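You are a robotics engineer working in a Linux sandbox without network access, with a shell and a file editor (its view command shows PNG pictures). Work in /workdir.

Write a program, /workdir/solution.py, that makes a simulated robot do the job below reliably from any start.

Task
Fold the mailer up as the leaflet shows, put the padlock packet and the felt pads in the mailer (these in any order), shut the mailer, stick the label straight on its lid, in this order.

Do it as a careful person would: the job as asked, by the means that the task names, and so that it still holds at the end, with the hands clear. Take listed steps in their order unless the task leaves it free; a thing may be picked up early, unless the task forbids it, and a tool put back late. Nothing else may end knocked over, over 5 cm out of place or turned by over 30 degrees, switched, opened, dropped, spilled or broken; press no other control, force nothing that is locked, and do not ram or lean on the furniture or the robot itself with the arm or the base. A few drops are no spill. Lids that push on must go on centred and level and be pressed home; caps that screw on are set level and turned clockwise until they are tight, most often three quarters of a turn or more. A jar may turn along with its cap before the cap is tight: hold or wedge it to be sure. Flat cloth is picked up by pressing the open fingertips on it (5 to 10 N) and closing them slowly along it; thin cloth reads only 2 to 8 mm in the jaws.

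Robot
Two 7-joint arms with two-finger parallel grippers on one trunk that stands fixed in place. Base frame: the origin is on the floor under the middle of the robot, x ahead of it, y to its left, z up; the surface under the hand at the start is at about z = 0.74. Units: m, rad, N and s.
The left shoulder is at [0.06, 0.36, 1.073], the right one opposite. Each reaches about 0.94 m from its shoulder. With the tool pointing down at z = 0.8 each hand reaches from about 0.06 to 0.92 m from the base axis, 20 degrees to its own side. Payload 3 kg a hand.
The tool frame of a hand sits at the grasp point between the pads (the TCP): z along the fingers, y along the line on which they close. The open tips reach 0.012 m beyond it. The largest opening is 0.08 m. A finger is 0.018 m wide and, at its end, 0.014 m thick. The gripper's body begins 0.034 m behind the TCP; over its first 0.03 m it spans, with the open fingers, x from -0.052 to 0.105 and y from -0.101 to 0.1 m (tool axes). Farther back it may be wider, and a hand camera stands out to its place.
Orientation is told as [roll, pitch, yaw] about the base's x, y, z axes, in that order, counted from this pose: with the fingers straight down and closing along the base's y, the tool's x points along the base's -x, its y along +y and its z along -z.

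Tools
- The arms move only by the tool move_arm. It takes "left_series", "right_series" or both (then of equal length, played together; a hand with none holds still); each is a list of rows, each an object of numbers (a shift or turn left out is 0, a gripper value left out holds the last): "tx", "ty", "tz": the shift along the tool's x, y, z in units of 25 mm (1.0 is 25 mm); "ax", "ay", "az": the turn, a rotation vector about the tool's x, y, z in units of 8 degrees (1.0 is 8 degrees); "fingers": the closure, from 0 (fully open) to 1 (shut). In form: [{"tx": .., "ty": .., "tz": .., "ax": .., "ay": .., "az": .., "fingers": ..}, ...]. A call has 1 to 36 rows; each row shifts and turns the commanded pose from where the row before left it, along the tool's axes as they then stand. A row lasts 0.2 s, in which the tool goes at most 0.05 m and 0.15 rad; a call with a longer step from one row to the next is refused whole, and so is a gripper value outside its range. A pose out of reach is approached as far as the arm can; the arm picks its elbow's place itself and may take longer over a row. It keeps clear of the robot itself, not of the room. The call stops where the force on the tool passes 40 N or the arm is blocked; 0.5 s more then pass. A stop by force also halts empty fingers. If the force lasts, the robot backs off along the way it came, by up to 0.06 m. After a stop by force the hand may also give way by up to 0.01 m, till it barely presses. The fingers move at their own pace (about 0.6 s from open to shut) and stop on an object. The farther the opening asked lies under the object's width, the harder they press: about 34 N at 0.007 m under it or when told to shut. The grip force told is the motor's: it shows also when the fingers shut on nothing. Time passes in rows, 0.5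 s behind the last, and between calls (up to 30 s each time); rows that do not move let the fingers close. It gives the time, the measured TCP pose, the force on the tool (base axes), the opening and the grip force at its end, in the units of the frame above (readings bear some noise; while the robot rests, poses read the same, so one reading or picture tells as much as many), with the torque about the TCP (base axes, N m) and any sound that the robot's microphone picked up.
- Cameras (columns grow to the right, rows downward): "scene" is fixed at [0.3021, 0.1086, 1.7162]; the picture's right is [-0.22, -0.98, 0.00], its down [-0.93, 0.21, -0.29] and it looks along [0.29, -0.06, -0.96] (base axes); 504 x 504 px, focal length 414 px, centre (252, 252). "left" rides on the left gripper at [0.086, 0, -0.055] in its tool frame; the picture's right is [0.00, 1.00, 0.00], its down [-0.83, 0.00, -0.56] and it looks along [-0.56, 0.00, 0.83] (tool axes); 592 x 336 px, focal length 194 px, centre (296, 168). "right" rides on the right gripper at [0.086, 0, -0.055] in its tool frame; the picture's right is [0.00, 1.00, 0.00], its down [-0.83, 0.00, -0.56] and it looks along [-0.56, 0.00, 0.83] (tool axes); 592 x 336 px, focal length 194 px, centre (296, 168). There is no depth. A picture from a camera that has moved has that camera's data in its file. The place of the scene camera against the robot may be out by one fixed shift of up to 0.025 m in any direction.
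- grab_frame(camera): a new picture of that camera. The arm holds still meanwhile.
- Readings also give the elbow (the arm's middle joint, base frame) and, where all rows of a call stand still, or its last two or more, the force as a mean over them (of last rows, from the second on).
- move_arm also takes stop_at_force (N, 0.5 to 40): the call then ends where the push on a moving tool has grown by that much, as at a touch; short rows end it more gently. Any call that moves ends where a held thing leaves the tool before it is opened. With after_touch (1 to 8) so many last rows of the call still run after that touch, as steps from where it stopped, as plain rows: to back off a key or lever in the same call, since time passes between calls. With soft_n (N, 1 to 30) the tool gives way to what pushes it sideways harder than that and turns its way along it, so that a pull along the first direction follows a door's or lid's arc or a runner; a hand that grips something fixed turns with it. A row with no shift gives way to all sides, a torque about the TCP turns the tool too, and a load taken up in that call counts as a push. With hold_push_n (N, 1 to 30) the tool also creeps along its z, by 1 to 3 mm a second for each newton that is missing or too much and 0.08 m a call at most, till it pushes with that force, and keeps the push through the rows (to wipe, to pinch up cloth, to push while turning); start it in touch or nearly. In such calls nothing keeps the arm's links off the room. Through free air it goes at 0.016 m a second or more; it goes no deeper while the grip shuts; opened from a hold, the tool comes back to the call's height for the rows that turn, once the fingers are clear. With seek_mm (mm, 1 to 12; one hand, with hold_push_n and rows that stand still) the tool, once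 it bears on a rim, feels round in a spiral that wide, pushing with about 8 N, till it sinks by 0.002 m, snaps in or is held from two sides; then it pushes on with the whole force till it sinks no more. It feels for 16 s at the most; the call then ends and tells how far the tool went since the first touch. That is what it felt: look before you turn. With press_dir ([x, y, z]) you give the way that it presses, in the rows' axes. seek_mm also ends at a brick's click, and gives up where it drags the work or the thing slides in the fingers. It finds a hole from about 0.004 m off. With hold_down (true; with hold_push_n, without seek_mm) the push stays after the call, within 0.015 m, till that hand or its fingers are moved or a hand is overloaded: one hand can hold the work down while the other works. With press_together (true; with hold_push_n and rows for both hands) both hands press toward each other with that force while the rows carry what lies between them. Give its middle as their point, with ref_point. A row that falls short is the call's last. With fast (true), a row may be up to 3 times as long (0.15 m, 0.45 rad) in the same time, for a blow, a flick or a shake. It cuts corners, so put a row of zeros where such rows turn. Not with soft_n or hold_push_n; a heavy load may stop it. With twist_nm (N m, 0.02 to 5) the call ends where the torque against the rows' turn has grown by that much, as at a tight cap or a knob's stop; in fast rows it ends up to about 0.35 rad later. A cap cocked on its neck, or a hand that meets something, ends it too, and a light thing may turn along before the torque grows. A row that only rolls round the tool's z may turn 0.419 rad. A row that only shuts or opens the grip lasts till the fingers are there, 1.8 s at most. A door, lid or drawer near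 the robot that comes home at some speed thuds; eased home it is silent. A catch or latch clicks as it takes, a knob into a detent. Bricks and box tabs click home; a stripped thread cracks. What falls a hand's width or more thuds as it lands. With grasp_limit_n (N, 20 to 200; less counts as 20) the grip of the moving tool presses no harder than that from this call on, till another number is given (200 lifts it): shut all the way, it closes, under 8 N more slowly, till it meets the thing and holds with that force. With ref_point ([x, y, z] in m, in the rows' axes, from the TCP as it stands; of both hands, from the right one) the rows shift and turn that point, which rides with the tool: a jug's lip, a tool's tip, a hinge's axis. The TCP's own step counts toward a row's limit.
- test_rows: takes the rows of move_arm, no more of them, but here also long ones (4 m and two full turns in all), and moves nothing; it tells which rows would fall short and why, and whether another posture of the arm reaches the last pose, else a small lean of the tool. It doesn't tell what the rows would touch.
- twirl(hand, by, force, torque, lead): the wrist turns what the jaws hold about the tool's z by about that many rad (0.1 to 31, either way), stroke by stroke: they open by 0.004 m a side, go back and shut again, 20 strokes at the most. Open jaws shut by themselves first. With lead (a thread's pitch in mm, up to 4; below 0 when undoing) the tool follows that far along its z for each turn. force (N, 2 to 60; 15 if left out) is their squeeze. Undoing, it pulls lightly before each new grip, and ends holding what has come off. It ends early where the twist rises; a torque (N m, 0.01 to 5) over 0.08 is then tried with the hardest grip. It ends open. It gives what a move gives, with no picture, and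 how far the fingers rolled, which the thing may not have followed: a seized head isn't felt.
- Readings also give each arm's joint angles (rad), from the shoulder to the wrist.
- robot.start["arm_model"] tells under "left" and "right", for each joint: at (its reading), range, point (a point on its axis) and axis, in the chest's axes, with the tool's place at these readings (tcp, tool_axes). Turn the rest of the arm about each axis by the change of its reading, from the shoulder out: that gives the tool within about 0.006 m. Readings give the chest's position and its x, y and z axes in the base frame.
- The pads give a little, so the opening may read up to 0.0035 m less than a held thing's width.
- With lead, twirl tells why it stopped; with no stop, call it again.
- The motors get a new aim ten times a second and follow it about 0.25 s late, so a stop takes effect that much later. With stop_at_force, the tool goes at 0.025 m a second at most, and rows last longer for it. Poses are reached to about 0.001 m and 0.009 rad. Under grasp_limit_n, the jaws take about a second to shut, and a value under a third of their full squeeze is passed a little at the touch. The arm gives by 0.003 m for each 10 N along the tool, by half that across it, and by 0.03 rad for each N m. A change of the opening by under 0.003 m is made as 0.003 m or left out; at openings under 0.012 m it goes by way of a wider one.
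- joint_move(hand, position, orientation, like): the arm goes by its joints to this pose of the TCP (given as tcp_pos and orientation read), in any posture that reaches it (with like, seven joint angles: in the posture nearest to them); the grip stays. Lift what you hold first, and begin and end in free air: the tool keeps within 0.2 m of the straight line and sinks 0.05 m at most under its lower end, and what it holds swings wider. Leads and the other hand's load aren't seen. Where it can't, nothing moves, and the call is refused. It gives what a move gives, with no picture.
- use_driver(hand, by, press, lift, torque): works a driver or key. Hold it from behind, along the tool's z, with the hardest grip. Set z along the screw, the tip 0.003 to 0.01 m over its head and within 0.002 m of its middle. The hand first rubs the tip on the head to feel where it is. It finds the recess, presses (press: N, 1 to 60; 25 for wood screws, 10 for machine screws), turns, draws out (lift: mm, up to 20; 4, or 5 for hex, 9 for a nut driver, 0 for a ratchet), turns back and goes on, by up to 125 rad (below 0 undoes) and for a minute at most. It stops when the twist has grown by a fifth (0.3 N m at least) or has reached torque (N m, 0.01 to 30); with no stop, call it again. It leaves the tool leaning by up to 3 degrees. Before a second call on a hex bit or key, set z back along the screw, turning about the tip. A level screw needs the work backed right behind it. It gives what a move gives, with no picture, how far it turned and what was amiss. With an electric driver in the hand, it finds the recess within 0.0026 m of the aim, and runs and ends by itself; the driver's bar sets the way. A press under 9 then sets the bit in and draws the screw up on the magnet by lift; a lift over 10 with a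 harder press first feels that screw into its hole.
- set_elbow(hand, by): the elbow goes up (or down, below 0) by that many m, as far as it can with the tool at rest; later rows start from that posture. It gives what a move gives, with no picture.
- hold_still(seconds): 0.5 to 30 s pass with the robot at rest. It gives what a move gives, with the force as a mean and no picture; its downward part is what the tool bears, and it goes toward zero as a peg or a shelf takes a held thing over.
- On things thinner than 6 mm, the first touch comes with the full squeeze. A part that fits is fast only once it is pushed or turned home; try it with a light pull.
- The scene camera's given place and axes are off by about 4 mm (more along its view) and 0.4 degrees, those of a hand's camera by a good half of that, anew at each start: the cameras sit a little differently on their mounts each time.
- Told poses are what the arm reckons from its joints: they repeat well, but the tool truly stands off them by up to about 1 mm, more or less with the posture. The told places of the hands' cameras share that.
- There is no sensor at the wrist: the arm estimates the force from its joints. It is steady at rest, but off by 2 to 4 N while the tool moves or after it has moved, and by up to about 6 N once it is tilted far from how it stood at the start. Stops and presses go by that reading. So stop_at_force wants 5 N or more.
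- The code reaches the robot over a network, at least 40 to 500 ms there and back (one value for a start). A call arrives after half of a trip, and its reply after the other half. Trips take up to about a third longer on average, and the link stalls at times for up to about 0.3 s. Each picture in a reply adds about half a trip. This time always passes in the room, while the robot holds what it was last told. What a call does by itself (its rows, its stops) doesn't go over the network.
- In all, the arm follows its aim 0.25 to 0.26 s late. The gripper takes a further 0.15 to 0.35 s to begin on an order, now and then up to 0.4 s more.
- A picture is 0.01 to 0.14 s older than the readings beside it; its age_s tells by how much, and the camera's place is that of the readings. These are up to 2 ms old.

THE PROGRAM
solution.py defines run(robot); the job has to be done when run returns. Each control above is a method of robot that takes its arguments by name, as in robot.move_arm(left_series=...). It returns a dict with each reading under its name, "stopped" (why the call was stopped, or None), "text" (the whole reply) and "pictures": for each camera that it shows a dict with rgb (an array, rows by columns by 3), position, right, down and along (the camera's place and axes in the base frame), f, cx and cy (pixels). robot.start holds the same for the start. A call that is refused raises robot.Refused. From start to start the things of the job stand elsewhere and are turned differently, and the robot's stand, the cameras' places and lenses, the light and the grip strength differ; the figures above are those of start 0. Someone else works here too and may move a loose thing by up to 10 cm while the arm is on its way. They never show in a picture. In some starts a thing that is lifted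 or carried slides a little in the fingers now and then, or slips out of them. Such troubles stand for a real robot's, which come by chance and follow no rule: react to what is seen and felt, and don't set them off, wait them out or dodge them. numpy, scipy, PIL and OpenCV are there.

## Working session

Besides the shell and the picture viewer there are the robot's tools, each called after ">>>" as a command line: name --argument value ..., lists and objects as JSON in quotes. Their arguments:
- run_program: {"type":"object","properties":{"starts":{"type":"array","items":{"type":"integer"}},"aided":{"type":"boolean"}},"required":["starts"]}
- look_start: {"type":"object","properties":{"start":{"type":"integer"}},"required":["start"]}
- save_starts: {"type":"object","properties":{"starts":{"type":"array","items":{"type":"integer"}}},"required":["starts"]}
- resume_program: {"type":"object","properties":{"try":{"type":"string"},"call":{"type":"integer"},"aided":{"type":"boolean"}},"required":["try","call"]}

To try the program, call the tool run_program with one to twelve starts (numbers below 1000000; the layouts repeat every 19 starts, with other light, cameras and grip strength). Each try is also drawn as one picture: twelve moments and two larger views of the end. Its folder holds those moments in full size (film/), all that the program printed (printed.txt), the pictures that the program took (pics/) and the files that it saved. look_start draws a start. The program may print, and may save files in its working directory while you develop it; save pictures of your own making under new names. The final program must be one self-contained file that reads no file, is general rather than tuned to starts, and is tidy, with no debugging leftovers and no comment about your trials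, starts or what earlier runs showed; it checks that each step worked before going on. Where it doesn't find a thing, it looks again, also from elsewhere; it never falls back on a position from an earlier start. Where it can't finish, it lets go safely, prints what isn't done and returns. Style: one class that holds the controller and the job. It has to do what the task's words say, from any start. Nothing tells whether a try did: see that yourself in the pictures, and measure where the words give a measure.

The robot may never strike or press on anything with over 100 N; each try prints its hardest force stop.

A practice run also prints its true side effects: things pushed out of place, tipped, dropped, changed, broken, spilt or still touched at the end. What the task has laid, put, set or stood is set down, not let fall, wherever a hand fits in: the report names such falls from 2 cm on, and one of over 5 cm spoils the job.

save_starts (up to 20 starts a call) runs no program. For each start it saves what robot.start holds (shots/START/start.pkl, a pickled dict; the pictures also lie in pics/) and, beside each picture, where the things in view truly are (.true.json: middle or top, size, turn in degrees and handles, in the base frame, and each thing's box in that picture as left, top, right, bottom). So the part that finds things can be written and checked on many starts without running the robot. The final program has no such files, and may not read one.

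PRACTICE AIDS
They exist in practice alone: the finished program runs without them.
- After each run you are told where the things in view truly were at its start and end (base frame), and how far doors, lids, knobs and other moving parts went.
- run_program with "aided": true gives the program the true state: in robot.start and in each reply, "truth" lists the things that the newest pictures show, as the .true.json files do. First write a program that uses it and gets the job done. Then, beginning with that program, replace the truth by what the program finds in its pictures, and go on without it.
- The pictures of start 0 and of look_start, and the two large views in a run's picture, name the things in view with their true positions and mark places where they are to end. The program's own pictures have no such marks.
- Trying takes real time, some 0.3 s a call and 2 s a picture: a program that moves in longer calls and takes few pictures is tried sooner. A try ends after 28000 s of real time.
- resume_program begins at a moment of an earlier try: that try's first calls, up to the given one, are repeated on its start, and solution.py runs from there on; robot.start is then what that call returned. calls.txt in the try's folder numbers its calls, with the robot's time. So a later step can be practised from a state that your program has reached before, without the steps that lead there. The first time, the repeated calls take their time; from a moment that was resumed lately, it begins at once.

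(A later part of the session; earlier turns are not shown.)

View /workdir/v/a.png

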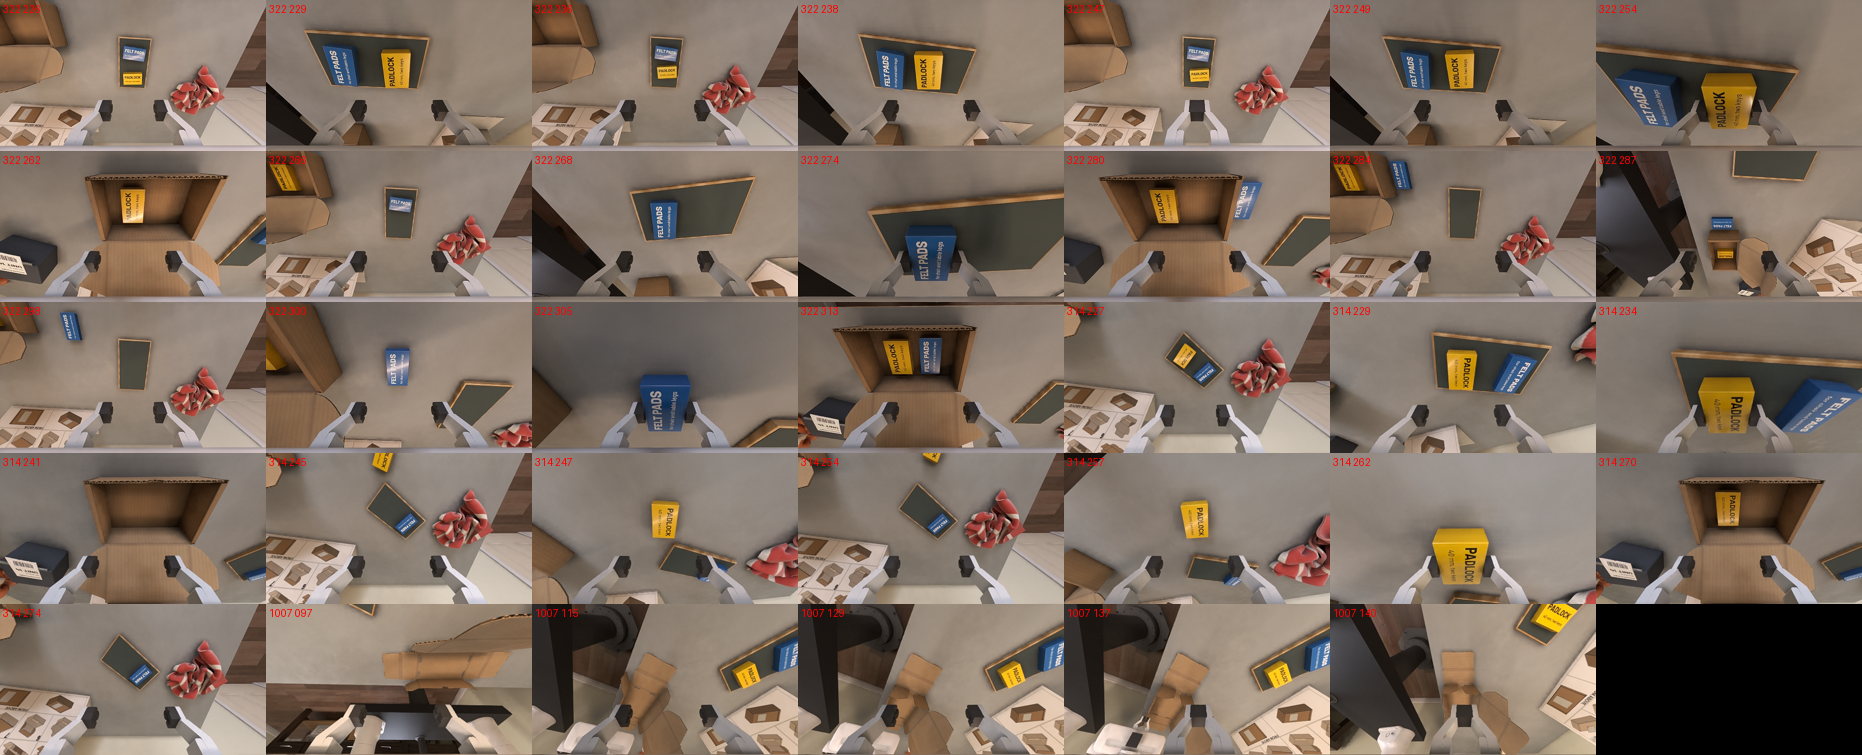

